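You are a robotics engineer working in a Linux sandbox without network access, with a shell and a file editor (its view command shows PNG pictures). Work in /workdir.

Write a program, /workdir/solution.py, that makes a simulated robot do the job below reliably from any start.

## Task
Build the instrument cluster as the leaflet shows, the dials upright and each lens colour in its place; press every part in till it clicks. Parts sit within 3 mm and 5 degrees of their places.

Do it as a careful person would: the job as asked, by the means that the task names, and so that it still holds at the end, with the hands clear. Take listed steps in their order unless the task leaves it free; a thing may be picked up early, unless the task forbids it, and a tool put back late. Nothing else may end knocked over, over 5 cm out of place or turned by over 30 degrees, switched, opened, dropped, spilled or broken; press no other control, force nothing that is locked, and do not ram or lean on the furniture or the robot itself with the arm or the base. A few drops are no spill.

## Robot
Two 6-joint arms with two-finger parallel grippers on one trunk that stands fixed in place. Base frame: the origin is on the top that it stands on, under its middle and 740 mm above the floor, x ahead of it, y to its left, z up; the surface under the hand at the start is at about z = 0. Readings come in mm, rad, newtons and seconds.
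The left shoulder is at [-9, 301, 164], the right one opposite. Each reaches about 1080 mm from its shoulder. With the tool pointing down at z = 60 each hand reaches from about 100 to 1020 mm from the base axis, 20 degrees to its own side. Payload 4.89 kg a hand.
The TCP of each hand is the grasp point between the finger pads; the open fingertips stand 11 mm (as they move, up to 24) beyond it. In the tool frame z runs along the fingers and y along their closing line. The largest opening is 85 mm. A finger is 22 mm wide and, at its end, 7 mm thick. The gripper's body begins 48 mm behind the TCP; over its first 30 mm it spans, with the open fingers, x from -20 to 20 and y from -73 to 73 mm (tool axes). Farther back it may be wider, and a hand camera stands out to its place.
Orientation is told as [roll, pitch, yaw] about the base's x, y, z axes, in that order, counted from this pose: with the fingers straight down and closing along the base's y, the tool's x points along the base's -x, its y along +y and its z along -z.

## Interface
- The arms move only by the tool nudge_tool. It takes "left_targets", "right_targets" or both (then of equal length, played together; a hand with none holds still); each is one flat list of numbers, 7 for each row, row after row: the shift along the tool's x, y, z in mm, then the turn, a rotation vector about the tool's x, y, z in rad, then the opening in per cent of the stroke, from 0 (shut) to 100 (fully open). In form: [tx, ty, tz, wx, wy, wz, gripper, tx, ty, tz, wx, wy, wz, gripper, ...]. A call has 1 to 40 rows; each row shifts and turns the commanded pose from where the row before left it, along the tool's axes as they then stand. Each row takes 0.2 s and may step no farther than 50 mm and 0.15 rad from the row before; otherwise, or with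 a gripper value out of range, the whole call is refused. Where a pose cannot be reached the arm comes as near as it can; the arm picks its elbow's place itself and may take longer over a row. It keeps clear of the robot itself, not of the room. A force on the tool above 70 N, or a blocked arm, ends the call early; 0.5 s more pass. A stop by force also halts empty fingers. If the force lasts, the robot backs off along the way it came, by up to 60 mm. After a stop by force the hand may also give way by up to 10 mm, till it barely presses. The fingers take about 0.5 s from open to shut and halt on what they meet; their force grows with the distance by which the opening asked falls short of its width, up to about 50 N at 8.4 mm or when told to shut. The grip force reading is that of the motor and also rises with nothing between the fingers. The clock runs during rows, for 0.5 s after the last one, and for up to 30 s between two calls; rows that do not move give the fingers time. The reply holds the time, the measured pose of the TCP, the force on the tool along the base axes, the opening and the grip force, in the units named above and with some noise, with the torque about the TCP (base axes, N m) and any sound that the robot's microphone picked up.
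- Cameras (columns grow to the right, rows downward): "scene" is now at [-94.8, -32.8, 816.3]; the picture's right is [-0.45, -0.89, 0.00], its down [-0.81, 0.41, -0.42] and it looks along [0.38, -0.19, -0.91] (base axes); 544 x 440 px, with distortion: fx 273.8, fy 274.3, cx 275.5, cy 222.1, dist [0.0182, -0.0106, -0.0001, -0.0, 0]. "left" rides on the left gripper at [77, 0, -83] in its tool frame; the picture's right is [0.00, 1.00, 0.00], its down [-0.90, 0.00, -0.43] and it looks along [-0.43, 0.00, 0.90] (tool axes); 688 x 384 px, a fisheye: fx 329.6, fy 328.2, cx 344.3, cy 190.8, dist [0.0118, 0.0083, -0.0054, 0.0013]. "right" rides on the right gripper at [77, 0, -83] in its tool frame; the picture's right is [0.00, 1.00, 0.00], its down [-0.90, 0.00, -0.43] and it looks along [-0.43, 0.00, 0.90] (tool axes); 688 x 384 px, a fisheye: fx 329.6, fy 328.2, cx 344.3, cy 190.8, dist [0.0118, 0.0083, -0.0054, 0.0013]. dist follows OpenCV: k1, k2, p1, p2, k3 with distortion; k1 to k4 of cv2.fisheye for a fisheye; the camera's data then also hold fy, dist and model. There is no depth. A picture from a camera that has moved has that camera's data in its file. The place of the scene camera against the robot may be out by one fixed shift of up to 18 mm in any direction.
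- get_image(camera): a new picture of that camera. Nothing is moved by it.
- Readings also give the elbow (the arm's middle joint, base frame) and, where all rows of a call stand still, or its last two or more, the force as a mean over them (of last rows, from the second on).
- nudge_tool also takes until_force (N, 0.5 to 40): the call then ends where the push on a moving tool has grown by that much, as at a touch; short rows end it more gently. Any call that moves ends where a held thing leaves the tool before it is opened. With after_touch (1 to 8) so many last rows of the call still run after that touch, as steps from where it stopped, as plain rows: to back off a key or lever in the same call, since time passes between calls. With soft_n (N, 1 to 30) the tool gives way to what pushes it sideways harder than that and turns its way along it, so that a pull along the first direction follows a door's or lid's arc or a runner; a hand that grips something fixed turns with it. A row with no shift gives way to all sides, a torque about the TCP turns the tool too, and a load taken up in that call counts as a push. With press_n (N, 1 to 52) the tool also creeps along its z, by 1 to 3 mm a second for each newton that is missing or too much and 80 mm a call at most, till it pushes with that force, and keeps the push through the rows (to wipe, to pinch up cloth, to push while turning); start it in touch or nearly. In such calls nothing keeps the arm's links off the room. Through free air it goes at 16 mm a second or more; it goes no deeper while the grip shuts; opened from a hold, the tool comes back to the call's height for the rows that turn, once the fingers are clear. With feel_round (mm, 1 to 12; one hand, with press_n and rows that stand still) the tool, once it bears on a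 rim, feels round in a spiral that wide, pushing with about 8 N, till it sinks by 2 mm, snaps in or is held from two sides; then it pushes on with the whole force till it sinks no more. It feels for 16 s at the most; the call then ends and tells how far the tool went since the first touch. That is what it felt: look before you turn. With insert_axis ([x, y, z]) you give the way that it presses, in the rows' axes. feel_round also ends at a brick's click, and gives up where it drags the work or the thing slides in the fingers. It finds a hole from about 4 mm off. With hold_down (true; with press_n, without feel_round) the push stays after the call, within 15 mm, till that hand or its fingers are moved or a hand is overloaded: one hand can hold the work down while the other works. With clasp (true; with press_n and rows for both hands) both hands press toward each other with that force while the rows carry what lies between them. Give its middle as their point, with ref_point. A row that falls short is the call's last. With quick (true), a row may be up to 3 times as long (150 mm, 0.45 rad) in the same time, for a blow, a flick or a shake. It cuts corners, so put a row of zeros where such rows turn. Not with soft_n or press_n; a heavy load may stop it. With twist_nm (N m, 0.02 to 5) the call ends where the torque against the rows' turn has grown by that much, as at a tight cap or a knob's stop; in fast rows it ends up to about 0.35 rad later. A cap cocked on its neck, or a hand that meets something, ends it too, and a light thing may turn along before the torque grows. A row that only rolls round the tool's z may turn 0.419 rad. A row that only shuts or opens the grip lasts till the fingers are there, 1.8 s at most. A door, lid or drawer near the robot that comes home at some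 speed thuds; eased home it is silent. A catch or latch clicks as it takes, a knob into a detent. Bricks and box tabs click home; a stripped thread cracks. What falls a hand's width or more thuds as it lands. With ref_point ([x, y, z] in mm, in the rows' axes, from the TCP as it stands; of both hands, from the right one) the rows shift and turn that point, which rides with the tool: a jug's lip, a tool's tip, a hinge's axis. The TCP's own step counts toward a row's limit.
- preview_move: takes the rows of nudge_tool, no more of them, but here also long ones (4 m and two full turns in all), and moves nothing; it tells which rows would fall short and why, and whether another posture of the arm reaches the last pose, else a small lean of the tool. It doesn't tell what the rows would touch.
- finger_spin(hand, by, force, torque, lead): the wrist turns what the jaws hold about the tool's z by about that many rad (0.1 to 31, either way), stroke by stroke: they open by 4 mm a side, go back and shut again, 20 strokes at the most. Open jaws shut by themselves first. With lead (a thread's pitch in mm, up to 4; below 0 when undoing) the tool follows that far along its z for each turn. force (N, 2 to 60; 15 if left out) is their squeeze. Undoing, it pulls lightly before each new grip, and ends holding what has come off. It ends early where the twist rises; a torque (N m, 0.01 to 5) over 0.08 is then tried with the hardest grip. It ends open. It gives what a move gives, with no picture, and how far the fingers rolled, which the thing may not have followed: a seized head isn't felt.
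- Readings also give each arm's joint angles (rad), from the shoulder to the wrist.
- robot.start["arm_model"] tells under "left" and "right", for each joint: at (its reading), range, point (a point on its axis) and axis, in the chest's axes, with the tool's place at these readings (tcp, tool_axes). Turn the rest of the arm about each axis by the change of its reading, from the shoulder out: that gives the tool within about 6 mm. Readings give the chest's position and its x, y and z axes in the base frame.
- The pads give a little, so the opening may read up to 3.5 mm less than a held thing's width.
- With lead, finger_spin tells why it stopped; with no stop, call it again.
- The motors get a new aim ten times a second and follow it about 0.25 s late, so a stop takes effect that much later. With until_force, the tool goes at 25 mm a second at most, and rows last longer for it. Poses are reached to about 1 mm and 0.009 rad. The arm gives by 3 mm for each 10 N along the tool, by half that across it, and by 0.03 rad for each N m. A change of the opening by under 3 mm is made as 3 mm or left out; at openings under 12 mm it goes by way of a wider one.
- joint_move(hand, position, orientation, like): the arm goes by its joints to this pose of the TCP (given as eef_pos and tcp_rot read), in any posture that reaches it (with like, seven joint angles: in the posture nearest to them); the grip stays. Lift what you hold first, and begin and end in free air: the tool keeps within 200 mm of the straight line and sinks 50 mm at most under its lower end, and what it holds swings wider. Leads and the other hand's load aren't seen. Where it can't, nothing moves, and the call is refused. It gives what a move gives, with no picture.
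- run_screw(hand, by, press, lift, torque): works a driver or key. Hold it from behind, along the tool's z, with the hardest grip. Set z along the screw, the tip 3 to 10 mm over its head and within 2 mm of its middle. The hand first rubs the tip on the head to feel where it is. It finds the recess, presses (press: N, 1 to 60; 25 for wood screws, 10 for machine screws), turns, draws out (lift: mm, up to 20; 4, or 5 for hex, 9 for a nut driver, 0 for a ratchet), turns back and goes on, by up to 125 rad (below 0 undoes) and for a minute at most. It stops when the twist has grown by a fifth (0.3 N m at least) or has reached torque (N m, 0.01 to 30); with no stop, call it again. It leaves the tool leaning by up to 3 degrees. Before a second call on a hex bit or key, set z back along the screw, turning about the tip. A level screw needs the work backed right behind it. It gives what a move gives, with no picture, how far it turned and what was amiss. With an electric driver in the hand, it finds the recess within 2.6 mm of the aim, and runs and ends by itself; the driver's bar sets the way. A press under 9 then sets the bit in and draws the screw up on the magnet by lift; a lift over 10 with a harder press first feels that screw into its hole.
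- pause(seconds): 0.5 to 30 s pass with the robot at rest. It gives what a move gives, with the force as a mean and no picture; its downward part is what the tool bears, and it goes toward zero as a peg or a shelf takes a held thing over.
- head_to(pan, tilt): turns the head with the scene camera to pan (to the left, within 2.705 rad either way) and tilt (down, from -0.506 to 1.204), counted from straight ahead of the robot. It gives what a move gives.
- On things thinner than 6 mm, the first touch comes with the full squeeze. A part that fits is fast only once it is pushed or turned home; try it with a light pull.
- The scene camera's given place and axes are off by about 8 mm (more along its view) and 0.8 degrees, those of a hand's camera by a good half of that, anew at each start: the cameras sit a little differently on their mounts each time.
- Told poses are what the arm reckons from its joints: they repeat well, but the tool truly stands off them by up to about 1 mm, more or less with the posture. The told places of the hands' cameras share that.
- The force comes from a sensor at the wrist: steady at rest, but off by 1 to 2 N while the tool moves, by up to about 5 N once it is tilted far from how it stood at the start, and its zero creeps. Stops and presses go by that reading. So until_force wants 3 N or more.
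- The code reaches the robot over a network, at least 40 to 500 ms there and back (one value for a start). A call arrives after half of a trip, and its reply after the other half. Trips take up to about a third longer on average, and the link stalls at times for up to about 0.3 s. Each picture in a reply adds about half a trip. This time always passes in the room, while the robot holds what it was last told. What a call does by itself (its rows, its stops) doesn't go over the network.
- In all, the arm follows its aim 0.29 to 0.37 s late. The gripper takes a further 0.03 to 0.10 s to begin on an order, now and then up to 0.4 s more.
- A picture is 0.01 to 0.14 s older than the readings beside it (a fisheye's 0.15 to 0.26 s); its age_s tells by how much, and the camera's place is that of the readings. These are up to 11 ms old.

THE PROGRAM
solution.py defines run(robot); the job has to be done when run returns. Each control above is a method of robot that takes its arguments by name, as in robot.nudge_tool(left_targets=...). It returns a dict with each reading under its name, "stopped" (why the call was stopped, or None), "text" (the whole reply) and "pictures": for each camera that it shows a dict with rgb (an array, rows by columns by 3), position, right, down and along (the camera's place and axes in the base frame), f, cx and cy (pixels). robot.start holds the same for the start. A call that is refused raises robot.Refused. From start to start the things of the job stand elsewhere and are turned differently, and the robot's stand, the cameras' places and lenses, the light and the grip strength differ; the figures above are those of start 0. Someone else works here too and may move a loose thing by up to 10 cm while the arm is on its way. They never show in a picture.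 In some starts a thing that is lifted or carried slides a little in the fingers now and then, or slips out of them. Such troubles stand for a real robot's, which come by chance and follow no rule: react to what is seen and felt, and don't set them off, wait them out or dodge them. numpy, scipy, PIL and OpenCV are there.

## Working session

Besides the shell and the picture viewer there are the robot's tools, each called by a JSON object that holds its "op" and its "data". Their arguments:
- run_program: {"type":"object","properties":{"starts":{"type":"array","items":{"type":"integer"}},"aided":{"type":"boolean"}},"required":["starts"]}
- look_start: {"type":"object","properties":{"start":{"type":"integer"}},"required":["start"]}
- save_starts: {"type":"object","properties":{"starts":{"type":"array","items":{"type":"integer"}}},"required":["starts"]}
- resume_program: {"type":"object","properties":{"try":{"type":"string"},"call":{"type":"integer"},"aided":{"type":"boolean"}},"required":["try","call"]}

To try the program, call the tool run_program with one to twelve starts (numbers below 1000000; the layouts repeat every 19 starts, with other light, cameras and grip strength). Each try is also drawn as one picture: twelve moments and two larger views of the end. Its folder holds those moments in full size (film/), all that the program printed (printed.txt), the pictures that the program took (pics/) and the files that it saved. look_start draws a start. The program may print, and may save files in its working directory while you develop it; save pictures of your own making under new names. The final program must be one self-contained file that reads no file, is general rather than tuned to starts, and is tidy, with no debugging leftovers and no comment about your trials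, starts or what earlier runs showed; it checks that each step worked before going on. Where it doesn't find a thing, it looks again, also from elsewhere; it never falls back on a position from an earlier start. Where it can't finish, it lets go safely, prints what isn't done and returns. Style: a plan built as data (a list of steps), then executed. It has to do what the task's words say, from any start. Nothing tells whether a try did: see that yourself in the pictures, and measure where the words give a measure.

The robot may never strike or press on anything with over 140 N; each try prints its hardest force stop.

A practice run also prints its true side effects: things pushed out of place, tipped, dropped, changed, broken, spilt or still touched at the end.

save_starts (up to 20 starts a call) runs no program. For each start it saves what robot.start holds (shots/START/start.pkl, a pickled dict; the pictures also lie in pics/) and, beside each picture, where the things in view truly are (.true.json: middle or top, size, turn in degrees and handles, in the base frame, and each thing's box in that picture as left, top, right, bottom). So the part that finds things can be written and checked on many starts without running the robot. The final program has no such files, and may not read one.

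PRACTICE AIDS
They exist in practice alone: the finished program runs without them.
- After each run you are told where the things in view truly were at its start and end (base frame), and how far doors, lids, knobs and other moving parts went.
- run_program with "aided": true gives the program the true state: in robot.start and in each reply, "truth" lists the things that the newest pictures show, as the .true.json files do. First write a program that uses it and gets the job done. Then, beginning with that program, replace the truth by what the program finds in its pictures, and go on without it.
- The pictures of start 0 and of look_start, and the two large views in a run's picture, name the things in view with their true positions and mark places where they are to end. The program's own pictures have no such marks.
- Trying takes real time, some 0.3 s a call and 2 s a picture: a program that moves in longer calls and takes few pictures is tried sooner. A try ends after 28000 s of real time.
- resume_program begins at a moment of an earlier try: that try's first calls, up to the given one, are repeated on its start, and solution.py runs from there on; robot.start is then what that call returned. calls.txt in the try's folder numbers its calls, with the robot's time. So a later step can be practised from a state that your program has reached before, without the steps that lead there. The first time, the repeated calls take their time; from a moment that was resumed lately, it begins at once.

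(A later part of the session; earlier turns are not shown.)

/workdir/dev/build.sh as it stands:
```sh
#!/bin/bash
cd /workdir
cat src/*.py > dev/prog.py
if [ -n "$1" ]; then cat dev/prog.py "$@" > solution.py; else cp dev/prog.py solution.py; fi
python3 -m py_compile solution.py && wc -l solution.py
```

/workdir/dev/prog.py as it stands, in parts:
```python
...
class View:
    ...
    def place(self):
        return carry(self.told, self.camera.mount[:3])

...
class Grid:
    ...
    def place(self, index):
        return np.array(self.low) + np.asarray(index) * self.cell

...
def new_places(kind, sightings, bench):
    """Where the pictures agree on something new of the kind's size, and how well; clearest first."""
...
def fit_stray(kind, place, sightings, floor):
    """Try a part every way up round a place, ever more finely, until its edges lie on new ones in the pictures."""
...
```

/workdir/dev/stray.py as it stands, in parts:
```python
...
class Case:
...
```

View /workdir/pics/a.png

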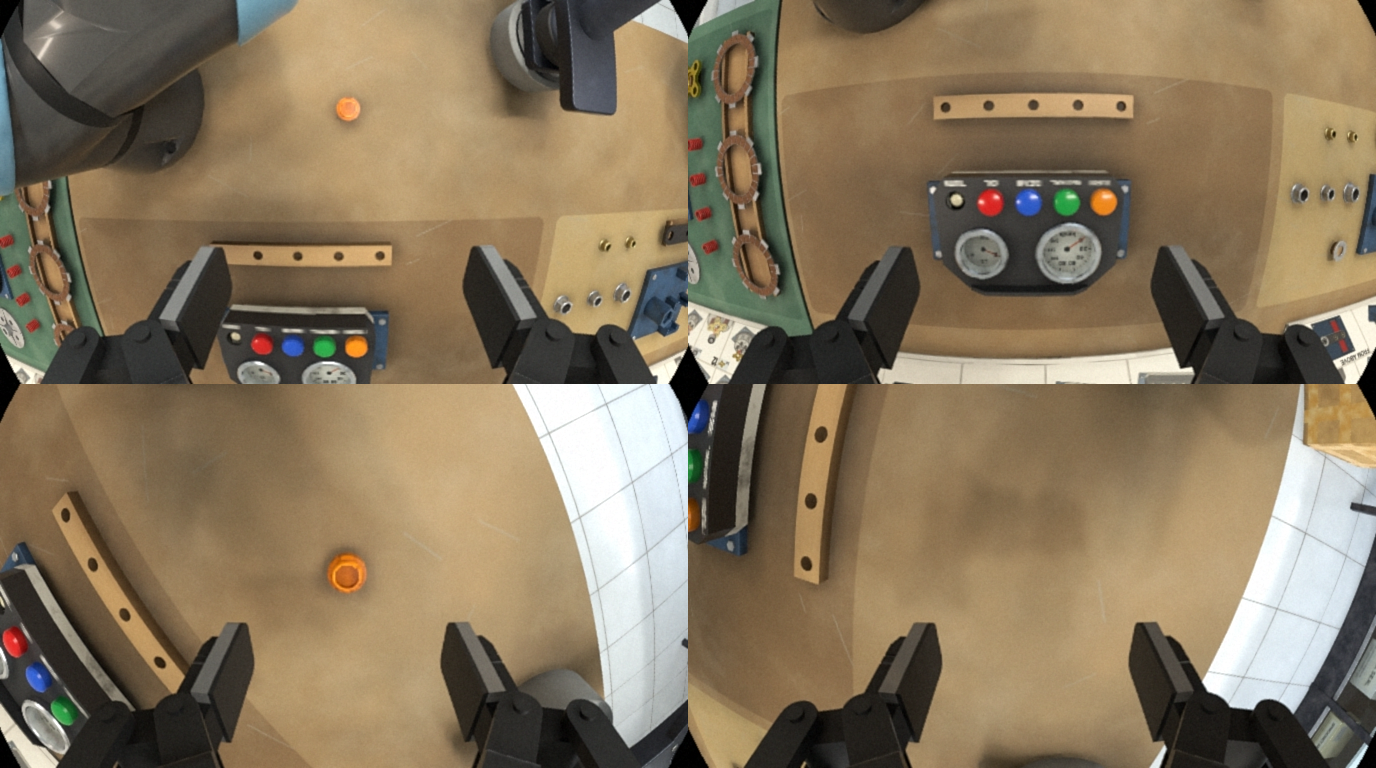

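```bash
cd /workdir; cat src/e_stray.py; cat dev/stray.py; cat dev/t_log.py
```

```text
# ---------------------------------------------------------------------------------------------
# Finding a part that has fallen: it may lie anywhere, and any way up
# ---------------------------------------------------------------------------------------------

PAD_SPOTS = [*itertools.product((-5.5, 0, 5.5), (5, 10)), *itertools.product((-8, 0, 8), (1.5, 3))]
STRAY_LEANS = (0, 0.3, -0.3, 0.55, -0.55, 0.8, -0.75, 1.08)
SLANTS, CHANCE = np.arange(8) * np.pi / 8, 0.3


class Sighting:
    """A picture, the known parts that are to be masked out in it, and perhaps an earlier one from the same place."""

    def __init__(self, view, known, before=None):
        self.whole, self.view, self.before = view, view.without(known), before

    def change(self, grid, height, colour):
        """How surely each cell shows something new of this colour, and how well it is seen."""
        colours, clear = self.view.flatten(grid, height)
        (low, seen), (high, _) = (self.before.altered(channels=spread(self.before.channels, None)).flatten(grid, height)
                                  for spread in (cv2.erode, cv2.dilate))
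        change = np.linalg.norm((colours - np.clip(colours, low, high)) * [0.5, 1, 1], axis=-1)
        steepness = unit(self.view.place - grid.points(height))[..., 2]
        return ramp(change, 0.05, 0.15) * shade(colour, colours), clear * seen * ramp(steepness, 0.5, 0.8)

    def edges(self, grid, place, lightness):
        """For each slant and cell: above 0 on a new edge that runs so, below 0 off it, 0 where that cannot be told."""
        def strengths(view):
            colours, clear = view.flatten(grid, place[2])
            pixel = np.linalg.norm(view.place - place) / view.focal[0] / grid.cell
            colours = np.float32(np.tanh(colours * [0.5, 1, 1]) * [2 * lightness, 1, 1] * pixel)
            along_x, along_y = np.gradient(cv2.GaussianBlur(colours, (0, 0), 1.0), axis=(0, 1))
            slopes = np.float32([np.linalg.norm(along_y * np.cos(slant) - along_x * np.sin(slant), axis=-1)
                                 for slant in SLANTS])
            crest = ndimage.maximum_filter(slopes.max(0), 2 * round(2 * pixel) + 1) + 1e-9
            grain = 0.007 + 0.013 * lightness
            return np.maximum(slopes - 0.5 * np.roll(slopes, 4, 0), 0) ** 2 / crest / (crest + grain), clear

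        new, telling = strengths(self.view)
        if self.before:
            old, seen = strengths(self.before)
            telling = telling * seen * ramp(old, 0.5, 0.15)
        return (new - CHANCE) * telling


def new_places(kind, sightings, bench):
    """Where the pictures agree on something new of the kind's size, and how well; clearest first."""
    grid, strengths = Grid((-60, -820), (620, 240), 3.0), []
    heights = bench.floor + kind.height / 2 + np.arange(0, 50, 12)
    for height in heights:
        changes, weights = np.reshape([sighting.change(grid, height, kind.colour) for sighting in sightings],
                                      (-1, 2, *grid.points().shape[:2])).swapaxes(0, 1)
        agreement = (changes * weights).sum(0) / (weights.sum(0) + 0.5)
        strengths.append(ndimage.gaussian_filter(agreement ** 2, 0.6 * kind.radius / grid.cell))
    strength, level = np.max(strengths, 0), np.argmax(strengths, 0)
    peaks = np.argwhere((strength > 0.03) & (strength == ndimage.maximum_filter(strength, 11)))
    found = [(np.r_[grid.place(peak), heights[level[peak]]], strength[peak]) for peak in map(tuple, peaks)]
    return sorted((pair for pair in found if bench.heights[tuple(MAP.index(pair[0]))] < 65), key=lambda pair: -pair[1])


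@functools.lru_cache(None)
def round_contours(kind, slope):
    """Points, tangents and weights of the edges that an upright round part shows to an eye that leans toward x."""
    edges, (across, aside, toward) = [], about_y(slope).T
    for (radius, low, weight), (next_radius, high, _) in zip(kind.profile, kind.profile[1:] + kind.profile[:1]):
        edges += [(x * radius, y * radius, low, -y, x, 0, weight) for x, y in circle(24) if radius]
        if radius == next_radius > 0 and high > low:
            heights = np.linspace(low, high, int(6 * (high - low) / radius) + 3)[1:-1]
            edges += [(0, side * radius, height, 0, 0, 1, weight) for side in (-1, 1) for height in heights]
    points, tangents, weights = np.split(np.array(edges), [3, 6], 1)
    picture, section = np.column_stack([across, aside]), np.float32(kind.profile)[:, :2].copy()
    outline = cv2.convexHull(np.float32(points @ picture))
    outer = [cv2.pointPolygonTest(outline, tuple(point), True) < 0.6 for point in points @ picture]
    seen = [all(cv2.pointPolygonTest(section, (np.hypot(x, y), z), True) < 0.3 for x, y, z in ray)
            for ray in points[:, None] + np.arange(1.0, 2 * kind.radius, 1.5)[:, None] * toward]
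    weights = np.where(outer, 1, weights[:, 0]) * np.linalg.norm(tangents @ picture, axis=1)
    return points[seen], tangents[seen], weights[seen]


def turned_over(kind, tilt):
    """The part's frame when it is turned about its y, told from the lowest level under its middle."""
    axes = about_y(tilt)
    return pose([-kind.height / 2 * axes[0, 2], 0, -(kind.skin @ axes[2]).min()], axes) if tilt else np.eye(4)


def toppled(kind, tilt):
    """The kind of thing that a part is while it lies tilted."""
    if not tilt:
        return kind
    own = turned_over(kind, tilt)
    skin, half = carry(own, kind.skin), kind.height / 2

    def solid(u, v, w):
        u, v, w = carry(inverse(own), np.column_stack([u, v, w])).T
        return kind.solid(u, v, half + np.abs(w - half))

    holds = []
    for (waist, width), yaw, lean, (aside, depth) in itertools.product(kind.waists, ENDWISE, STRAY_LEANS, PAD_SPOTS):
        axes, tip = attitude(yaw, lean), fingertip(width)
        tool = pose(carry(own, waist) - axes @ [aside, 0, tip - depth], axes)
        lacking = 1.5 - carry(tool, [[side * PAD_WIDTH / 2, 0, tip] for side in (-1, 1)])[:, 2].min()
        if lacking < 4.5:
            holds.append(Grip(shifted(tool, max(lacking, 0) * UP), width, lean, fits=lean > 0.7, edge=depth < 5))
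    outline = cv2.convexHull(np.float32(skin[:, :2]))[:, 0]
    return Kind(kind.name, skin[:, 2].max(), outline, solid, patches=[], rims=[], level=0, grips=holds)


@dataclass
class Stray:
    """A part's middle and axes, and how well the pictures bear that out."""
    kind: Kind
    middle: np.ndarray
    axes: np.ndarray
    score: float = -np.inf
    views: list = None

    @property
    def frame(self):
        return pose(self.middle - self.kind.height / 2 * self.axes[:, 2], self.axes)

    @property
    def axis(self):
        """Of a round part, toward the end that belongs on top; of the cover, its x."""
        return self.axes @ self.kind.upright[2, :3] if self.kind.profile else self.axes[:, 0]

    @property
    def lowest(self):
        return carry(self.frame, self.kind.skin if self.kind.profile else self.kind.shape[:, :3])[:, 2].min()

    @property
    def tilt(self):
        """Its turn about its y from how it should lie; a little counts as none."""
        tilt = np.arccos(np.clip(self.axis[2], -1, 1)) - np.arccos(self.kind.upright[2, 2])
        return tilt if self.kind.profile and abs(tilt) > 0.25 else 0.0

    def contours(self, eye):
        """Points, tangents and weights of the edges that it shows to an eye."""
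        frame = self.frame @ inverse(self.kind.upright)
        eye = carry(inverse(frame), eye)
        if self.kind.profile:
            frame = frame @ pose(0, about_z(np.arctan2(eye[1], eye[0])))
            points, tangents, weights = round_contours(self.kind, round(np.arccos(unit(eye)[2]), 1))
        else:
            points = np.vstack([rim.outline(eye) for rim in self.kind.rims])
            tangents, weights = np.vstack([rim.tangents for rim in self.kind.rims]), np.ones(len(points))
        return carry(frame, points), tangents @ frame[:3, :3].T, weights

    def telltale(self, views):
        """Above 0 if a dial's needle or a lens's dark mouth shows at the end where it should, below 0 if not."""
        def lightness(view, radius):
            channels, _ = view.sample(view.project(carry(self.frame, radius * circle(36) @ np.eye(2, 3)))[None])
            return channels[0, :, 0]

        def mouth(view):
            return np.median(lightness(view, self.kind.mouth + 0.8) - lightness(view, self.kind.mouth - 1.6))

        facing = [(view, unit(view.place - self.middle) @ self.axis) for view in views]
        signs = ([needle(view, self)[1] / 0.04 for view, cosine in facing if cosine > 0.5] if self.kind.needle else
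                 [mouth(view) / 0.08 for view, cosine in facing if cosine < -0.5])
        return np.median(signs) - 1 if signs else 0.0

    def sits_in(self, seat, keyed):
        """Whether it stands in its seat, so that only the push is missing."""
        offset = self.middle - carry(seat.frame, self.kind.height / 2 * UP)
        straight = np.linalg.norm(turn_between(seat.frame, self.frame)) < 0.13 if keyed else self.axis[2] > 0.97
        return straight and np.hypot(*offset[:2]) < 3 and offset[2] < 8

    def parts(self):
        """The stray as a part to be gripped; as several, if it stands on its head and so has no heading."""
        if not self.kind.profile:
            return [Part(self.kind, self.frame, 1.0)]
        pointer = self.axes[:, 0] if self.kind.needle and not self.tilt else self.axis
        turns = ANY_YAW[ANY_YAW >= 0] if self.tilt and abs(self.axis[2]) > 0.97 else np.zeros(1)
        place = self.middle - carry(turned_over(self.kind, self.tilt), self.kind.height / 2 * UP)[2] * UP
        kind = toppled(self.kind, self.tilt)
        return [Part(kind, pose(place, about_z(yaw)), 1.0) for yaw in np.arctan2(pointer[1], pointer[0]) + turns]


class EdgeFit:
    """The new edges that pictures show round a place, flattened at its height, to rate a stray's pose against."""

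    def __init__(self, kind, place, sightings, floor):
        self.place, self.floor, self.eyes = place, floor, [sighting.view.place for sighting in sightings]
        self.grid = Grid.around(place, 2 * kind.radius + 35, max(0.5, kind.radius / 70))
        self.edges = np.array([sighting.edges(self.grid, place, kind.lightness) for sighting in sightings], np.float32)

    def flat(self, eye, points):
        return eye[:2] + (points - eye)[..., :2] * (self.place[2] - eye[2]) / (points - eye)[..., 2:]

    def best_shifted(self, stray, shifts, edges):
        """The stray, scored, after that one of the shifts which lays its contours best on the edges."""
        totals, count, strides = 0.0, 0.0, [edges.shape[3], 1]
        for eye, seen in zip(self.eyes, edges):
            points, tangents, weights = stray.contours(eye)
            here = self.flat(eye, points)
            along = self.flat(eye, points + 0.1 * tangents) - here
            slants = np.rint(np.arctan2(along[:, 1], along[:, 0]) / SLANTS[1]).astype(int) % len(SLANTS)
            cells = slants * seen[0].size + self.grid.index(here) @ strides
            moves = self.flat(eye, stray.middle + shifts) - self.flat(eye, stray.middle)
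            moved = cells[:, None] + np.rint(moves / self.grid.cell).astype(int) @ strides
            totals, count = totals + np.float32(weights) @ seen.take(moved, mode="clip"), count + weights.sum()
        sunk = np.maximum(self.floor - 1.5 - stray.lowest - shifts[:, 2], 0)
        scores = totals / np.sqrt(count) - 0.5 * sunk
        return replace(stray, middle=stray.middle + shifts[scores.argmax()], score=scores.max())

    def improved(self, strays, turns, step, reach, keep):
        """The best few that differ from each other, of the strays after each turn and up to reach steps aside."""
        slack = 2 * round(0.6 * step / self.grid.cell - 0.2) + 1
        edges = ndimage.maximum_filter(self.edges, (1, 1, slack, slack))
        shifts = step * np.array(list(itertools.product(range(-reach, reach + 1), repeat=3)))
        rated = [self.best_shifted(replace(stray, axes=stray.axes @ turn), shifts, edges)
                 for stray in strays for turn in Rotation.from_rotvec(turns).as_matrix()]
        best = []
        for stray in sorted(rated, key=lambda stray: -stray.score):
            if len(best) < keep and all(stray.axis @ other.axis < 0.9 for other in best):
                best.append(stray)
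        return best


def fit_stray(kind, place, sightings, floor):
    """Try a part every way up round a place, ever more finely, until its edges lie on new ones in the pictures."""
    sightings = [sighting for sighting in sightings if unit(sighting.view.place - place)[2] > 0.6
                 and sighting.view.flatten(Grid.around(place, kind.radius, 4.0), place[2])[1].mean() > 0.4]
    sightings = sorted(sightings, key=lambda sighting: np.linalg.norm(sighting.view.place - place))[:10]
    if len(sightings) < 2:
        return Stray(kind, place, np.eye(3))
    coarse, upright = min(kind.radius / 8, 4.0), kind.upright[:3, :3]
    if kind.profile:
        attitudes = [about_z(yaw) @ about_y(tilt) @ upright for tilt in np.radians(range(0, 181, 18))
                     for yaw in np.linspace(0, 2 * np.pi, int(1 + 19 * np.sin(tilt)), endpoint=False)]
        nudges = np.array(list(itertools.product((-1, 0, 1), (-1, 0, 1), (0,)))) @ upright
        passes = [(0.15, coarse / 2, 2, 8), (0.08, 0.7, 2, 4), (0.04, 0.5, 2, 1)]
    else:
        attitudes = [about_z(yaw) for yaw in np.radians(range(0, 360, 5))]
        nudges = np.array(list(itertools.product((-1, 0, 1), (-1, 0, 1), (-0.5, 0, 0.5))))
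        passes = [(0.27, coarse, 4, 8), (0.14, coarse, 3, 6), (0.07, 2.5, 2, 4), (0.04, 1.2, 2, 2), (0.02, 0.6, 2, 1)]
    fit = EdgeFit(kind, place, sightings, floor)
    best = fit.improved([Stray(kind, place, axes) for axes in attitudes], np.zeros((1, 3)), coarse, 6, 16)
    for turn, step, reach, keep in passes:
        best = fit.improved(best, turn * nudges, step, reach, keep)
    views = [sighting.whole for sighting in sightings]
    stray = replace(best[0], views=views)
    if kind.needle or kind.mouth:
        flipped = replace(stray, axes=stray.axes @ about_y(np.pi))
        stray = max(stray, flipped, key=lambda either: either.telltale(views))
    if kind.needle:
        angle, _ = max((needle(view, stray) for view in views), key=lambda found: found[1])
        stray.axes = stray.axes @ about_z(angle - kind.needle)
    return stray


"""offline replay of search situations"""
from data import *
import time
K={k.name:k for k in LOOSE_KINDS+[HOUSING,RACK]}
def cases(pat=''): return [f.split('/')[-1][:-4] for f in sorted(glob.glob('/workdir/cases/*'+pat+'*.pkl'))]
class Case:
    def __init__(s,name):
        S=pickle.load(open('/workdir/cases/'+name+'.pkl','rb')); s.name=name; s.kind=K[S['kind']]; cam=Camera(); cam.mount,cam.tints=S['cam']
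        b=s.bench=Bench(); de=lambda ps:[Part(K[n],f,sc) for n,f,sc in ps]; b.floor=S['floor']; b.fixed,b.loose=de(S['fixed']),de(S['loose']); b.heap_up(S['heights'].astype(float))
        mk=lambda r: mkview(r['tool'],r['pic'],cam,85)
        s.again=[(mk(p['now']),mk(p['before']).bared(de(p['loose'])),[q for q in b.fixed if any(np.allclose(q.frame,f) for f in p['fixed'])]) for p in S['pairs']]
        s.truth=S['truth']; s.at=np.array(s.truth['centre'],float); s.known=b.fixed+b.loose
        s.close=[v for v in map(mk,S['close']) if np.linalg.norm(v.project(s.at)-[344,191])<90]
        s.sightings=[Sighting(v,[p for p in s.known if p not in f],o) for v,o,f in s.again]; s.near=[Sighting(v,b.loose) for v in s.close]
def brief(t): return t and '%s yaw %d tilt %s'%(np.int32(t['centre']),t['yaw'],t.get('tilt',0))


import pickle, time, re
DEV = dict(pics=True); RESUME = None
plain_run = run
def run(robot):
    log = open('log.txt', 'w'); rec = []; states = {}; state = dict(n=0, clock=0, truth=None)
    def L(*a): print('%4d %5.0f' % (state['n'], state['clock']), *a, file=log, flush=True)
    class R:
        start = robot.start; Refused = robot.Refused
        def __getattr__(s, name):
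            def f(**k):
                r = getattr(robot, name)(**k); state['n'] += 1; state['clock'] = r.get('clock', state['clock'])
                if name == 'get_image':
                    state['truth'] = r.get('truth'); h = A.hand
                    rec.append(dict(n=state['n'], tool=h.pose, pic=r['pictures'][k['camera']], truth=r.get('truth'), width=h.width, tag=state.pop('tag', 'look'),
                                    kind=A.kind and A.kind.name, hold=A.grip and A.grip.hold, mount=A.camera.mount))
                elif name == 'nudge_tool':
                    snd = re.findall(r'heard[^\n]*', r['text']); opt = {x: y for x, y in k.items() if 'targets' not in x and x != 'insert_axis'}
                    if 'short' in r['text']: L('    SHORT', np.round(r['right_eef_pos'], 1), re.findall(r'[^\n]*short[^\n]*', r['text'])[0][:150])
                    if r['stopped'] or snd or 'press_n' in opt:
                        L('   ', opt, np.round(r['right_eef_pos'], 1), 'F', np.round(r['right_wrist_force']), 'w', r['right_grip_width'], snd, (r['stopped'] or '')[:150])
                elif name == 'preview_move' and 'every row is in reach' not in r['text']:
                    L('    preview:', r['text'][:130].replace('\n', ' '))
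                return r
            return f
    if RESUME:
        R.start = dict(RESUME['start'], **robot.start); state['n'] = RESUME['n']
    A = Assembler(R())
    import builtins; globals()['print'] = lambda *a, file=None, flush=True: builtins.print(*a, file=file, flush=True) or file or L('  SAY', *a)
    def peek(tag, kind, frame):
        if not state['truth'] or not DEV['pics']: return
        state['tag'] = tag; A.robot.get_image(camera='right'); t = state['truth']; t = t['things'] if isinstance(t, dict) else t
        h = 6 if kind is BULB else kind.height / 2; c = carry(frame, [0, 0, h]); t = [x for x in t or [] if kind.name in x['name']]
        if t:
            x = min(t, key=lambda x: np.linalg.norm(np.array(x['centre']) - c))
            L('   ', tag, 'truth-belief', np.round(np.array(x['centre']) - c, 1), 'z', x['foot_top_z'], 'yaw', x['yaw'], 'bel', round(np.degrees(np.arctan2(frame[1, 0], frame[0, 0]))), 'w', A.hand.width)
    def wrap_(name, after=None, before=None):
        f = getattr(A, name)
        def g(*a, **k):
            if before: before(*a)
            r = f(*a, **k)
            if after: after(r, *a)
            return r
        setattr(A, name, g)
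    D = lambda u: 'at %s az%d lean%.2f w%d fit%d edge%d room%.1f free%d' % (str(u.part.place.round().astype(int)) + ('' if u.grip.drag is None else ' DRAG%s' % u.grip.drag.round()), np.degrees(np.arctan2(u.tool[1, 1], u.tool[0, 1])) - 90, u.grip.lean, u.grip.width, u.grip.fits, u.grip.edge, u.room, u.freedom)
    held = lambda: A.hand.pose @ inverse(A.grip.hold)
    def save(st):
        L('STEP', st.kind.name, st.where); b = A.bench; ser = lambda ps: [(p.kind.name, p.frame, p.score) for p in ps]
        states[state['n']] = dict(step=PLAN.index(st), cam=(A.camera.mount, A.camera.tints), floor=b.floor, fixed=ser(b.fixed), loose=ser(b.loose), hints=ser(b.hints), done=[(PLAN.index(k), b.fixed.index(p)) for k, p in A.done.items()], heights=b.heights.astype('f2'), aim=A.hand.aim, opening=A.hand.opening, shoulder=A.linkage.shoulder, others=A.linkage.others)
    wrap_('carry_out', before=save)
    wrap_('approach', lambda r, *a: L('  take', D(r), 'score %.2f' % r.part.score))
    wrap_('take', lambda r, *a: (L('  gripped', A.hand.width), DEV.get('all') and peek('gripped', A.kind, held())))
    wrap_('lower', lambda r, *a: L('  lowered', D(r), 'miss', (A.hand.pose[:3, 3] - r.tool[:3, 3]).round(1)))
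    wrap_('press_home', lambda r, p: L('  PRESS_HOME', p.kind.name, r))
    wrap_('release', lambda r, u: DEV.get('all') and peek('released', u.part.kind, u.part.frame), lambda u: L('  release miss', (held()[:3, 3] - u.part.place).round(1), 'F', A.hand.force.round()))
    st0 = A.hand.settle
    def settle(goal, point, *a):
        m = []; mv = A.hand.move
        def rec_(*x, **k):
            m.append((*(carry(goal, point) - carry(A.hand.pose, point))[:2].round(1), *(turn_between(A.hand.pose, goal) * 1000).round())); return mv(*x, **k)
        A.hand.move = rec_
        try: st0(goal, point, *a)
        finally: del A.hand.move
        DEV.setdefault('settle', []).append(m); pickle.dump(DEV['settle'], open('settle.pkl', 'wb'))
    A.hand.settle = settle
    def truth_of(kind):
        t = {}
        for r in rec[-25:]:
            for x in (r['truth']['things'] if isinstance(r['truth'], dict) else r['truth']) or []:
                if kind.name in x['name']: t[x['name'], tuple(np.round(np.array(x['centre']) / 6))] = x
        return list(t.values())
    def located(r, kind):
        DEV['locates'][-1]['end'] = state['n']; pickle.dump(DEV['locates'], open('loc.pkl', 'wb'))
        s = r; t = min(truth_of(kind) or [None], key=lambda x: x and np.linalg.norm(np.array(x['centre']) - s.middle))
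        L('  LOCATED', kind.name, s.middle.round(1), 'axis', s.axis.round(2), 'tilt', round(np.degrees(s.tilt)), 'score %.1f' % s.score, 'TRUE', t and {k: v for k, v in t.items() if k in ('centre', 'yaw', 'tilt', 'foot_top_z')}, 'cpu', round(time.process_time()))
    def locating(kind):
        L('  LOCATE', kind.name, 'cpu', round(time.process_time())); b = A.bench; ser = lambda ps: [(p.kind.name, p.frame, p.score) for p in ps]
        DEV.setdefault('locates', []).append(dict(n=state['n'], kind=kind.name, fixed=ser(b.fixed), loose=ser(b.loose), floor=b.floor, heights=b.heights.astype('f2'), cam=(A.camera.mount, A.camera.tints),
            memories=[(v.tool, [p.kind.name for p in f], [p.frame for p in f]) for v, f in A.memories]))
        pickle.dump(DEV['locates'], open('loc.pkl', 'wb'))
    wrap_('locate', located, locating)
    wrap_('search', before=lambda k: L('  SEARCH', k.name)); wrap_('retrieve', lambda r, k: L('  RETRIEVED', k.kind.name, k.kind in A.astray)); wrap_('come_down', lambda r, u: L('  down miss', (carry(A.hand.pose, inverse(u.grip.hold)[:3, 3]) - u.part.place).round(1), u.part.kind.name, 'free%d' % u.freedom), before=lambda u: A.astray and L('  rescue', D(u)))
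    DEV['L'], DEV['state'] = L, state
    wrap_('survey', before=lambda *a: L('  SURVEY'))
    try: main(A)
    finally:
        pickle.dump(rec, open('rec.pkl', 'wb')); pickle.dump(states, open('states.pkl', 'wb')); print('calls', state['n'], 'clock', state['clock'], 'cpu', round(time.process_time()))
def restore(A):
    S = RESUME; K = {k.name: k for k in LOOSE_KINDS + [HOUSING, RACK]}; b = A.bench; de = lambda ps: [Part(K[n], f, s) for n, f, s in ps]
    A.camera.mount, A.camera.tints = S['cam']; b.floor = S['floor']; b.fixed, b.loose, b.hints = de(S['fixed']), de(S['loose']), de(S['hints'])
    b.heap_up(S['heights'].astype(float)); A.hand.aim, A.hand.opening, A.linkage.shoulder = S['aim'], S['opening'], S['shoulder']
    A.linkage.others = np.vstack([HEAD_POST, S['others'][S['others'][:, 1] > 150]])
    A.done = {PLAN[k]: b.fixed[i] for k, i in S.get('done', [])}
    A.hand.catches = len(A.done)
    R = pickle.load(open(S['dir'] + '/rec.pkl', 'rb')); states = pickle.load(open(S['dir'] + '/states.pkl', 'rb')); first = states[min(states)]
    def view(r): return View(r['pic'], r['tool'], A.camera, np.vstack([*A.linkage.links(r['tool']), A.linkage.others, placed(r['tool'], gripper_shape(round(r['width'])))]))
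    A.memories = [(view(r).bared(de(first['loose'])), b.fixed[:2]) for r in R if r['n'] <= min(states)]
    if any(p.kind is COVER for p in b.fixed):
        del A.memories[len(SURVEY):]
        n, at = min((n, s) for n, s in states.items() if s['step'] == 8)
        if S.get('retaken'): A.memories += [(view(r).bared(de(at['loose'])), b.fixed[:10]) for r in [r for r in R if r['n'] <= n][-4:]]
def main(A):
    global Assembler
    if RESUME: restore(A); A.prepare = lambda: None
    del PLAN[DEV.get('last', 99):]
    if 'setup' in DEV: DEV['setup'](A)
    Assembler = lambda robot: A
    plain_run(A.robot)
```

```bash
cd /workdir; cat src/e_find.py src/c_view.py
```

```text
# ---------------------------------------------------------------------------------------------
# Finding parts in pictures
# ---------------------------------------------------------------------------------------------

@dataclass(eq=False)
class Part:
    """A thing of some kind, where it is, and how surely it was recognised."""
    kind: Kind
    frame: np.ndarray
    score: float = 0.0

    @property
    def place(self):
        return self.frame[:3, 3]

    @property
    def yaw(self):
        return np.arctan2(self.frame[1, 0], self.frame[0, 0])

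    def distance(self, points):
        return self.kind.solid(*carry(inverse(self.frame), points).T)

    def overlaps(self, other):
        small, large = sorted((self, other), key=lambda part: part.kind.radius)
        middle = carry(inverse(large.frame), small.place)[:2]
        return cv2.pointPolygonTest(np.float32(large.kind.outline), tuple(middle), True) > -0.4 * small.kind.radius


def apart(first, second):
    """Distance between two places, seen from above."""
    return np.hypot(first[0] - second[0], first[1] - second[1])


def candidates(view, kind, middle, half, floor=0.0, least=0.3):
    """Where the picture looks like this kind of part, within a square on the bench; best first."""
    margin = kind.radius + 12
    grid = Grid.around(middle, half + margin, kind.cell)
    channels, clear = view.flatten(grid, floor + kind.level)
    maps = [np.where(clear, shade(name, channels), 0.5).astype(np.float32) for name, _ in kind.patches]
    steps = np.arange(-int(margin / kind.cell), int(margin / kind.cell) + 1) * kind.cell
    x, y = np.meshgrid(steps, steps, indexing="ij")
    best, best_yaw = np.zeros(clear.shape), np.zeros(clear.shape)
    for yaw in np.arange(kind.turns) * 2 * np.pi / kind.turns:
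        u, v = x * np.cos(yaw) + y * np.sin(yaw), y * np.cos(yaw) - x * np.sin(yaw)
        score = np.ones(clear.shape)
        for fits, (_, region) in zip(maps, kind.patches):
            kernel = region(u, v).astype(np.float32)
            score *= cv2.filter2D(fits, -1, kernel / kernel.sum())
        best_yaw[score > best] = yaw
        best = np.maximum(best, score)
    found = []
    peaks = np.argwhere((best > least) & (best == ndimage.maximum_filter(best, 5)))
    for peak in sorted(map(tuple, peaks), key=lambda index: -best[index]):
        place = np.r_[grid.place(peak), floor]
        alone = all(apart(place, other.place) > 1.2 * kind.radius for other in found)
        if alone and np.abs(place[:2] - middle[:2]).max() <= half:
            found.append(Part(kind, pose(place, about_z(best_yaw[peak])), best[peak]))
    return found


def find_fixture(kind, views, middle, half, floor):
    """The likeliest place, within a square, of a thing that is there once; steep views count the most."""
    found = [(part.score - apart(part.place, view.place) / 700, part)
             for view in views for part in candidates(view, kind, middle, half, floor, 0.2)]
    if not found:
        raise Trouble(f"the {kind.name} is not to be seen")
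    return max(found, key=lambda pair: pair[0])[1]


def trace(view, part, span):
    """Seek the part's rims within span pixels of where they should show.

    Gives the rim points in the part's frame, the pixels found, the normals in the picture, and
    the number of points that were in view."""
    eye = carry(inverse(part.frame), view.place)
    rims = part.kind.rims
    points = np.vstack([rim.outline(eye) for rim in rims])
    tangents = np.vstack([rim.tangents for rim in rims])
    contrasts = np.concatenate([[rim.contrast] * len(rim.places) for rim in rims])
    pixels = view.project(carry(part.frame, points))
    along = view.project(carry(part.frame, points + 0.1 * tangents)) - pixels
    along /= np.linalg.norm(along, axis=1, keepdims=True)
    normals = along @ [[0, 1], [-1, 0]]
    offsets = np.arange(-span - 2, span + 2.01, 0.25)
    lines = pixels[:, None] + offsets[:, None] * normals[:, None]
    samples = [view.sample(lines + k * along[:, None]) for k in (-1, 0, 1)]
    channels, profiles = np.mean([sample[0] for sample in samples], 0), np.zeros(lines.shape[:2])
    for name in set(contrasts):
        profiles[contrasts == name] = shade(name, channels[contrasts == name])
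    fall = -4 * ndimage.gaussian_filter1d(profiles, 2.5, axis=1, order=1)[:, 8:-8]
    peak = fall.argmax(1)
    in_view = samples[1][1].all(1)
    good = in_view & (peak > 0) & (peak < fall.shape[1] - 1) & (fall.max(1) > 0.025)
    before, top, after = (fall[good, peak[good] + k] for k in (-1, 0, 1))
    offset = offsets[8 + peak[good]] + 0.125 * (before - after) / np.minimum(before - 2 * top + after, -1e-9)
    return points[good], pixels[good] + offset[:, None] * normals[good], normals[good], in_view.sum()


def refine(part, views, spans=(5, 3, 2), calibrate=False):
    """Fit the part's place and turn to its rims; with calibrate also its height and the camera's mount.

    Gives the share of the rim in view that lies where it should."""
    camera, share = views[0].camera, 0.0
    for span in spans:
        traces = [trace(view, part, span) for view in views]
        if sum(len(points) for points, *_ in traces) < 10:
            return 0.0
        frame, mount = part.frame, camera.mount

        def misses(x):
            """The unknowns: blur's swelling of the outline, x, y and turn; then height and mount."""
            part.frame = pose(frame[:3, 3] + [x[1], x[2], x[4] if calibrate else 0.0],
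                              frame[:3, :3] @ about_z(x[3] / 50 if part.kind.turns > 1 else 0.0))
            if calibrate:
                camera.mount = mount + x[5:] * [1, 1, 1, 0.005, 0.005, 0.005]
            offsets = [((view.project(carry(part.frame, points)) - pixels) * normals).sum(1) + 0.3 * x[0]
                       for view, (points, pixels, normals, _) in zip(views, traces)]
            return np.concatenate([*offsets, 0.3 * x[:1], 0.03 * x[1:]])

        solved = least_squares(misses, np.zeros(11 if calibrate else 4), loss="soft_l1" if span > 3 else "cauchy",
                               f_scale=0.6, max_nfev=15)
        share = (np.abs(misses(solved.x)[:-len(solved.x)]) < 1.2).sum() / sum(found[3] for found in traces)
    return share


def needle(view, dial):
    """The heading of the red needle in a dial's frame, and how clearly it stands out."""
    rays = circle(360)[:, None] * np.linspace(0.2, 0.7, 14)[:, None] * dial.kind.radius
    channels, clear = view.sample(view.project(carry(dial.frame, np.insert(rays, 2, 26.0, 2))))
    redness = channels @ [0, -0.5, -1]
    redness = ndimage.gaussian_filter1d(((redness - np.median(redness)) * clear).mean(1), 1.5, mode="wrap")
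    near = redness.argmax() + np.arange(-12, 13)
    weights = np.maximum(redness[near % 360] - 0.4 * redness.max(), 1e-9)
    return np.radians(near @ weights / weights.sum()), redness.max()


def recognise(view, kind, middle, half, floor):
    """The parts of a kind that lie on the bench within a square, exactly placed; best first."""
    parts = []
    steeply_seen = [part for part in candidates(view, kind, middle, half, floor)
                    if apart(part.place, view.place) < 1.25 * (view.place[2] - floor)]
    for part in steeply_seen[:8]:
        first_span = max(5, round(1700 / np.linalg.norm(part.place - view.place)))
        part.score = (part.score * refine(part, [view], (first_span, 4, 3, 2))) ** kind.strictness
        around, clear = view.sample(view.project(part.place + (circle(48) * (kind.radius + 10)) @ np.eye(2, 3))[None])
        on_bench = shade("bench", around[clear]).sum() > 0.3 * clear.sum()
        if kind.needle:
            angle, redness = needle(view, part)
            part.frame = pose(part.place, about_z(angle - kind.needle))
            part.score *= ramp(redness, 0.02, 0.05)
        if on_bench and part.score > 0.4:
            parts.append(part)
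    return sorted(parts, key=lambda part: -part.score)


def is_gone(view, part):
    """Whether the picture shows bare bench where the part was."""
    u, v = np.mgrid[-1:1:21j, -1:1:21j] * part.kind.radius
    inside = part.kind.patches[0][1](u, v)
    points = np.column_stack([u[inside], v[inside], np.full(inside.sum(), part.kind.level)])
    channels, clear = view.sample(view.project(carry(part.frame, points))[None])
    return clear.mean() > 0.5 and shade("bench", channels[clear]).mean() > 0.85


# ---------------------------------------------------------------------------------------------
# Pictures of the hand camera
# ---------------------------------------------------------------------------------------------

@dataclass
class Camera:
    """What all pictures share: the mount (a shift and a turn in the camera's axes) and the bench's tint."""
    mount: np.ndarray = None
    tints: list = field(default_factory=list)


class View:
    """A fisheye picture as three channels, all zero on the bench: lighter, cooler and greener."""

    def __init__(self, picture, tool, camera, robot_shape):
        self.focal = np.array([picture["f"], picture["fy"]])
        self.centre = np.array([picture["cx"], picture["cy"]])
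        self.lens = np.r_[np.asarray(picture["dist"])[::-1], 1.0]
        axes = np.column_stack([picture["right"], picture["down"], picture["along"]])
        self.told = pose(tool[:3, 3], Rotation.from_matrix(axes).as_matrix())
        self.tool, self.camera = tool, camera
        if camera.mount is None:
            camera.mount = np.r_[carry(inverse(self.told), picture["position"]), 0, 0, 0]
        rgb = cv2.GaussianBlur(np.asarray(picture["rgb"], np.float32), (0, 0), 0.6) + 6
        red, green, blue = np.moveaxis(np.log(rgb), -1, 0)
        self.channels = np.dstack([np.log(rgb.mean(-1)), blue - red, green - (red + blue) / 2])
        self.clear = self.unhidden(robot_shape)
        self.channels -= self.bench_colour().astype(np.float32)

    def bench_colour(self):
        """The bench is the commonest colour round the parts; its tint is pooled over the first pictures."""
        colours, clear = self.flatten(Grid((0, -550), (480, 100), 5.0), 0.0)
        colours = colours[clear]
        if len(self.camera.tints) < 7:
            self.camera.tints.append(np.median(colours[:, 1:], 0))
        tint = np.median(self.camera.tints, 0)
        alike = np.linalg.norm(colours[:, 1:] - tint, axis=1) < 0.12
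        return np.r_[np.median(colours[alike, 0] if alike.sum() > 50 else self.channels[..., 0]), tint]

    @property
    def frame(self):
        return self.told @ turned(pose(self.camera.mount[:3]), self.camera.mount[3:])

    @property
    def place(self):
        return carry(self.told, self.camera.mount[:3])

    def project(self, points):
        """The pixels at which points of the room show."""
        local = carry(inverse(self.frame), points)
        aside = np.hypot(local[..., 0], local[..., 1]) + 1e-9
        angle = np.arctan2(aside, local[..., 2])
        bent = angle * np.polyval(self.lens, angle ** 2)
        return local[..., :2] * (bent / aside)[..., None] * self.focal + self.centre

    def unhidden(self, robot_shape):
        """Mask of the pixels that show neither the robot nor the lens's black corners."""
        rows, columns = self.channels.shape[:2]
        pixels = np.stack(np.meshgrid(np.arange(1.5, columns, 4), np.arange(1.5, rows, 4)), -1)
        plane = (pixels - self.centre) / self.focal
        bent = np.linalg.norm(plane, axis=-1, keepdims=True)
        angle = bent / np.polyval(self.lens, bent ** 2)
        rays = np.concatenate([plane * np.sin(angle) / bent, np.cos(angle)], -1)
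        centres = carry(inverse(self.frame), robot_shape[:, :3])
        distance = np.linalg.norm(centres, axis=1)
        seen = distance > robot_shape[:, 3] + 25
        limit = np.sqrt(distance[seen] ** 2 - (robot_shape[seen, 3] + 2.5) ** 2)
        clear = (rays @ centres[seen].T < limit).all(-1) & (angle[..., 0] < 1.0)
        return cv2.resize(clear.astype(np.uint8), (columns, rows), interpolation=cv2.INTER_NEAREST)

    def covered(self, parts):
        """Mask of the pixels that show known parts."""
        mask = np.zeros_like(self.clear)
        for part in parts:
            for outline, top in part.kind.blocks or [(part.kind.outline, part.kind.height)]:
                corners = np.vstack([np.insert(outline, 2, height, 1) for height in (0, top)])
                edges = carry(part.frame, np.linspace(corners, np.roll(corners, -1, 0), 8).reshape(-1, 3))
                cv2.fillConvexPoly(mask, cv2.convexHull(np.int32(self.project(edges).round())), 1)
        return cv2.dilate(mask, None)

    def altered(self, **changes):
        view = copy.copy(self)
        vars(view).update(changes)
        return view

    def without(self, parts):
        """The same picture with known parts masked out."""
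        return self.altered(clear=self.clear & ~self.covered(parts))

    def bared(self, parts):
        """The same picture with bare bench in the place of known parts."""
        return self.altered(channels=self.channels * (1 - cv2.dilate(self.covered(parts), None))[..., None])

    def sample(self, pixels):
        """Colours at the pixels, and whether each shows the room."""
        pixels = pixels.astype(np.float32)
        return (cv2.remap(self.channels, pixels, None, cv2.INTER_LINEAR, borderMode=cv2.BORDER_REPLICATE),
                cv2.remap(self.clear, pixels, None, cv2.INTER_NEAREST) > 0)

    def flatten(self, grid, height):
        """The picture as seen from straight above, true for what lies at this height."""
        return self.sample(self.project(grid.points(height)))


@dataclass
class Grid:
    """A raster on the bench: rows run along x, columns along y."""
    low: tuple
    high: tuple
    cell: float

    @classmethod
    def around(cls, place, half, cell):
        return cls((place[0] - half, place[1] - half), (place[0] + half, place[1] + half), cell)

    def points(self, height=0.0):
        x, y = np.meshgrid(*(np.arange(a, b + 1e-6, self.cell) for a, b in zip(self.low, self.high)), indexing="ij")
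        return np.stack([x, y, np.full_like(x, height, float)], -1)

    def place(self, index):
        return np.array(self.low) + np.asarray(index) * self.cell

    def index(self, places):
        return np.rint((np.asarray(places)[..., :2] - self.low) / self.cell).astype(int)
```

```bash
cd /workdir; cat dev/mkcases.py; cat dev/s1.py; ls cases | wc -l; python3 dev/mkcases.py 063_start146 2>&1 | tail; ls cases | grep 146
```

```text
"""cut single search situations out of runs: python3 mkcases.py RUN"""
from data import *
os.makedirs('/workdir/cases',exist_ok=True)
for d in sorted(glob.glob('/workdir/runs/'+sys.argv[1]+'*')):
    if not os.path.exists(d+'/loc.pkl') or not os.path.exists(d+'/rec.pkl'): continue
    Ls,R=pickle.load(open(d+'/loc.pkl','rb')),pickle.load(open(d+'/rec.pkl','rb')); ST=pickle.load(open(d+'/states.pkl','rb')); seen=[]
    if len(sys.argv)>2: R0=rec(sys.argv[2]); ST={**ST,**pickle.load(open(glob.glob('/workdir/runs/'+sys.argv[2]+'*')[0]+'/states.pkl','rb'))}
    else: R0=[]
    same=lambda a,b: np.linalg.norm(a[:3,3]-b[:3,3])<5 and np.linalg.norm(turn_between(a,b))<.05
    for i,S in enumerate(Ls):
        end=S.get('end',min([x['n'] for x in Ls[i+1:i+2]]+[S['n']+105])); now=[r for r in R if S['n']<r['n']<=end]; t={}
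        for r in now:
            for x in things(r):
                if S['kind'] in x['name']: t[tuple(np.round(np.array(x['centre'])/6))]=x
        old=[f[:3,3] for n,f,_ in S['fixed']+S['loose'] if n==S['kind']]
        truth=max(t.values(),key=lambda x:min([apart(x['centre'],p) for p in old]+[999]),default=None)
        if truth is None or any(k==S['kind'] and np.linalg.norm(np.subtract(c,truth['centre']))<6 for k,c in seen): continue
        seen.append((S['kind'],truth['centre'])); pairs=[]; k=0
        for tool,names,frames in S['memories']:
            o=[r for r in R0+R if np.allclose(r['tool'],tool)]
            if o and k<len(now) and same(now[k]['tool'],tool):
                n0=min(n for n in ST if n>=o[0]['n']); pairs.append(dict(now=now[k],before=o[0],fixed=frames,loose=ST[n0]['loose'])); k+=1
        S.update(pairs=pairs,close=[r for r in now[k:] if r['width']>80],truth=truth); name='%s_%s_%02d'%(d.split('/')[-1][:3],d.split('start')[1],i)
        pickle.dump(S,open('/workdir/cases/'+name+'.pkl','wb')); print(name,S['kind'],len(pairs),len(S['close']),truth['centre'],truth['yaw'],truth.get('tilt'),truth['foot_top_z'],'housing',S['fixed'][0][1][:2,3].round())
from stray import *
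names=[n for p in (sys.argv[1:] or ['']) for n in cases(p)]; ims=[]
for n in names:
    c=Case(n); pl=[np.r_[a,b] for a,b in new_places(c.kind,c.sightings,c.bench)]; t1=time.time()
    k=min(range(len(pl)),key=lambda i:apart(pl[i],c.at)) if pl else None
    s=pl and fit_stray(c.kind,pl[k][:3],c.sightings+c.near,c.bench.floor); t2=time.time()
    o=[fit_stray(c.kind,p[:3],c.sightings,c.bench.floor) for i,p in enumerate(pl[:2])] if 'FALSE' in os.environ else []
    print(n[2:],c.kind.name[:8],'r%s'%k,' '.join('%.2f'%p[3] for p in pl[:3]),s and '%s t%d/%d sc%.1f tell%.1f'%((s.middle-c.at).round().astype(int),np.degrees(np.arccos(s.axis[2])) if c.kind.profile else np.degrees(np.arctan2(*s.axis[1::-1])),c.truth.get('tilt'),s.score,s.telltale(c.close)),['%.1f'%x.score for x in o if x],'%.0fs'%(t2-t1),flush=True)
    if s:
        for v in (c.close+[x.view for x in c.sightings])[:2]: ims.append(crop(v,c.at,c.kind.radius*1.7,160,pts=s.contours(v.place)[0]))
sheet(ims,8)
47
063_146_00 orange lens 13 5 [17.0, -188.0, 8.0] 124.0 0 [0.0, 16.0] housing [ 338. -255.]
063_146_01 orange lens 13 3 [76.0, -198.0, 8.0] 30.0 180 [0.0, 16.0] housing [ 338. -255.]
063_146_02 orange lens 13 9 [-340.0, -356.0, -729.0] -133.0 90 [-744.0, -714.0] housing [ 338. -255.]
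063_146_00.pkl
063_146_01.pkl
063_146_02.pkl
```

```bash
cd /workdir; dev/build.sh; cd dev; FALSE=1 python3 s1.py 063_146_0; python3 - <<'E'
from stray import *
c=Case('063_146_01')
for a,b in new_places(c.kind,c.sightings,c.bench)[:8]:
    g=fit_stray(c.kind,a,c.sightings,c.bench.floor); print(a.round(),round(b,2),round(g.score,2))
print(len(c.close),[v.place.round() for v in c.close])
E
sed -n '573,630p' ../runs/063_start146/calls.txt | tr '\n' ';'
```

```text
2030 solution.py
3_146_00 orange l r0 0.38 [-1  0  0] t2/0 sc4.7 tell0.0 ['2.4'] 1s
3_146_01 orange l r0 0.45 [ 0  1 -1] t177/180 sc2.4 tell0.0 ['2.4'] 0s
3_146_02 orange l rNone  [] [] 0s
[  75. -199.    9.] 0.45 2.39
0 []
573 1005.9 s preview_move;574 1007.2 s nudge_tool;575 1007.4 s preview_move;576 1012.4 s nudge_tool;577 1013.4 s nudge_tool;578 1013.5 s get_image;579 1013.8 s preview_move;580 1016.7 s nudge_tool;581 1017.7 s nudge_tool;582 1017.8 s get_image;583 1018.1 s preview_move;584 1021.5 s nudge_tool;585 1022.4 s nudge_tool;586 1022.5 s get_image;587 1022.8 s preview_move;588 1026.0 s nudge_tool;589 1026.9 s nudge_tool;590 1027.0 s get_image;591 1027.3 s preview_move;592 1029.9 s nudge_tool;593 1030.8 s nudge_tool;594 1031.0 s get_image;595 1031.2 s preview_move;596 1034.2 s nudge_tool;597 1035.2 s nudge_tool;598 1035.3 s get_image;599 1035.5 s preview_move;600 1038.1 s nudge_tool;601 1039.1 s nudge_tool;602 1039.2 s get_image;603 1039.5 s preview_move;604 1043.0 s nudge_tool;605 1044.0 s nudge_tool;606 1044.1 s get_image;607 1044.4 s preview_move;608 1047.6 s nudge_tool;609 1048.5 s nudge_tool;610 1048.7 s get_image;611 1048.9 s preview_move;612 1053.9 s nudge_tool;613 1054.9 s nudge_tool;614 1055.0 s get_image;615 1055.2 s preview_move;616 1057.8 s nudge_tool;617 1058.8 s nudge_tool;618 1058.9 s get_image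;619 1059.2 s preview_move;620 1062.5 s nudge_tool;621 1063.5 s nudge_tool;622 1063.6 s get_image;623 1063.9 s preview_move;624 1067.7 s nudge_tool;625 1068.7 s nudge_tool;626 1068.8 s get_image;627 1086.8 s preview_move;628 1088.2 s nudge_tool;629 1088.8 s preview_move;630 1095.5 s nudge_tool;
```

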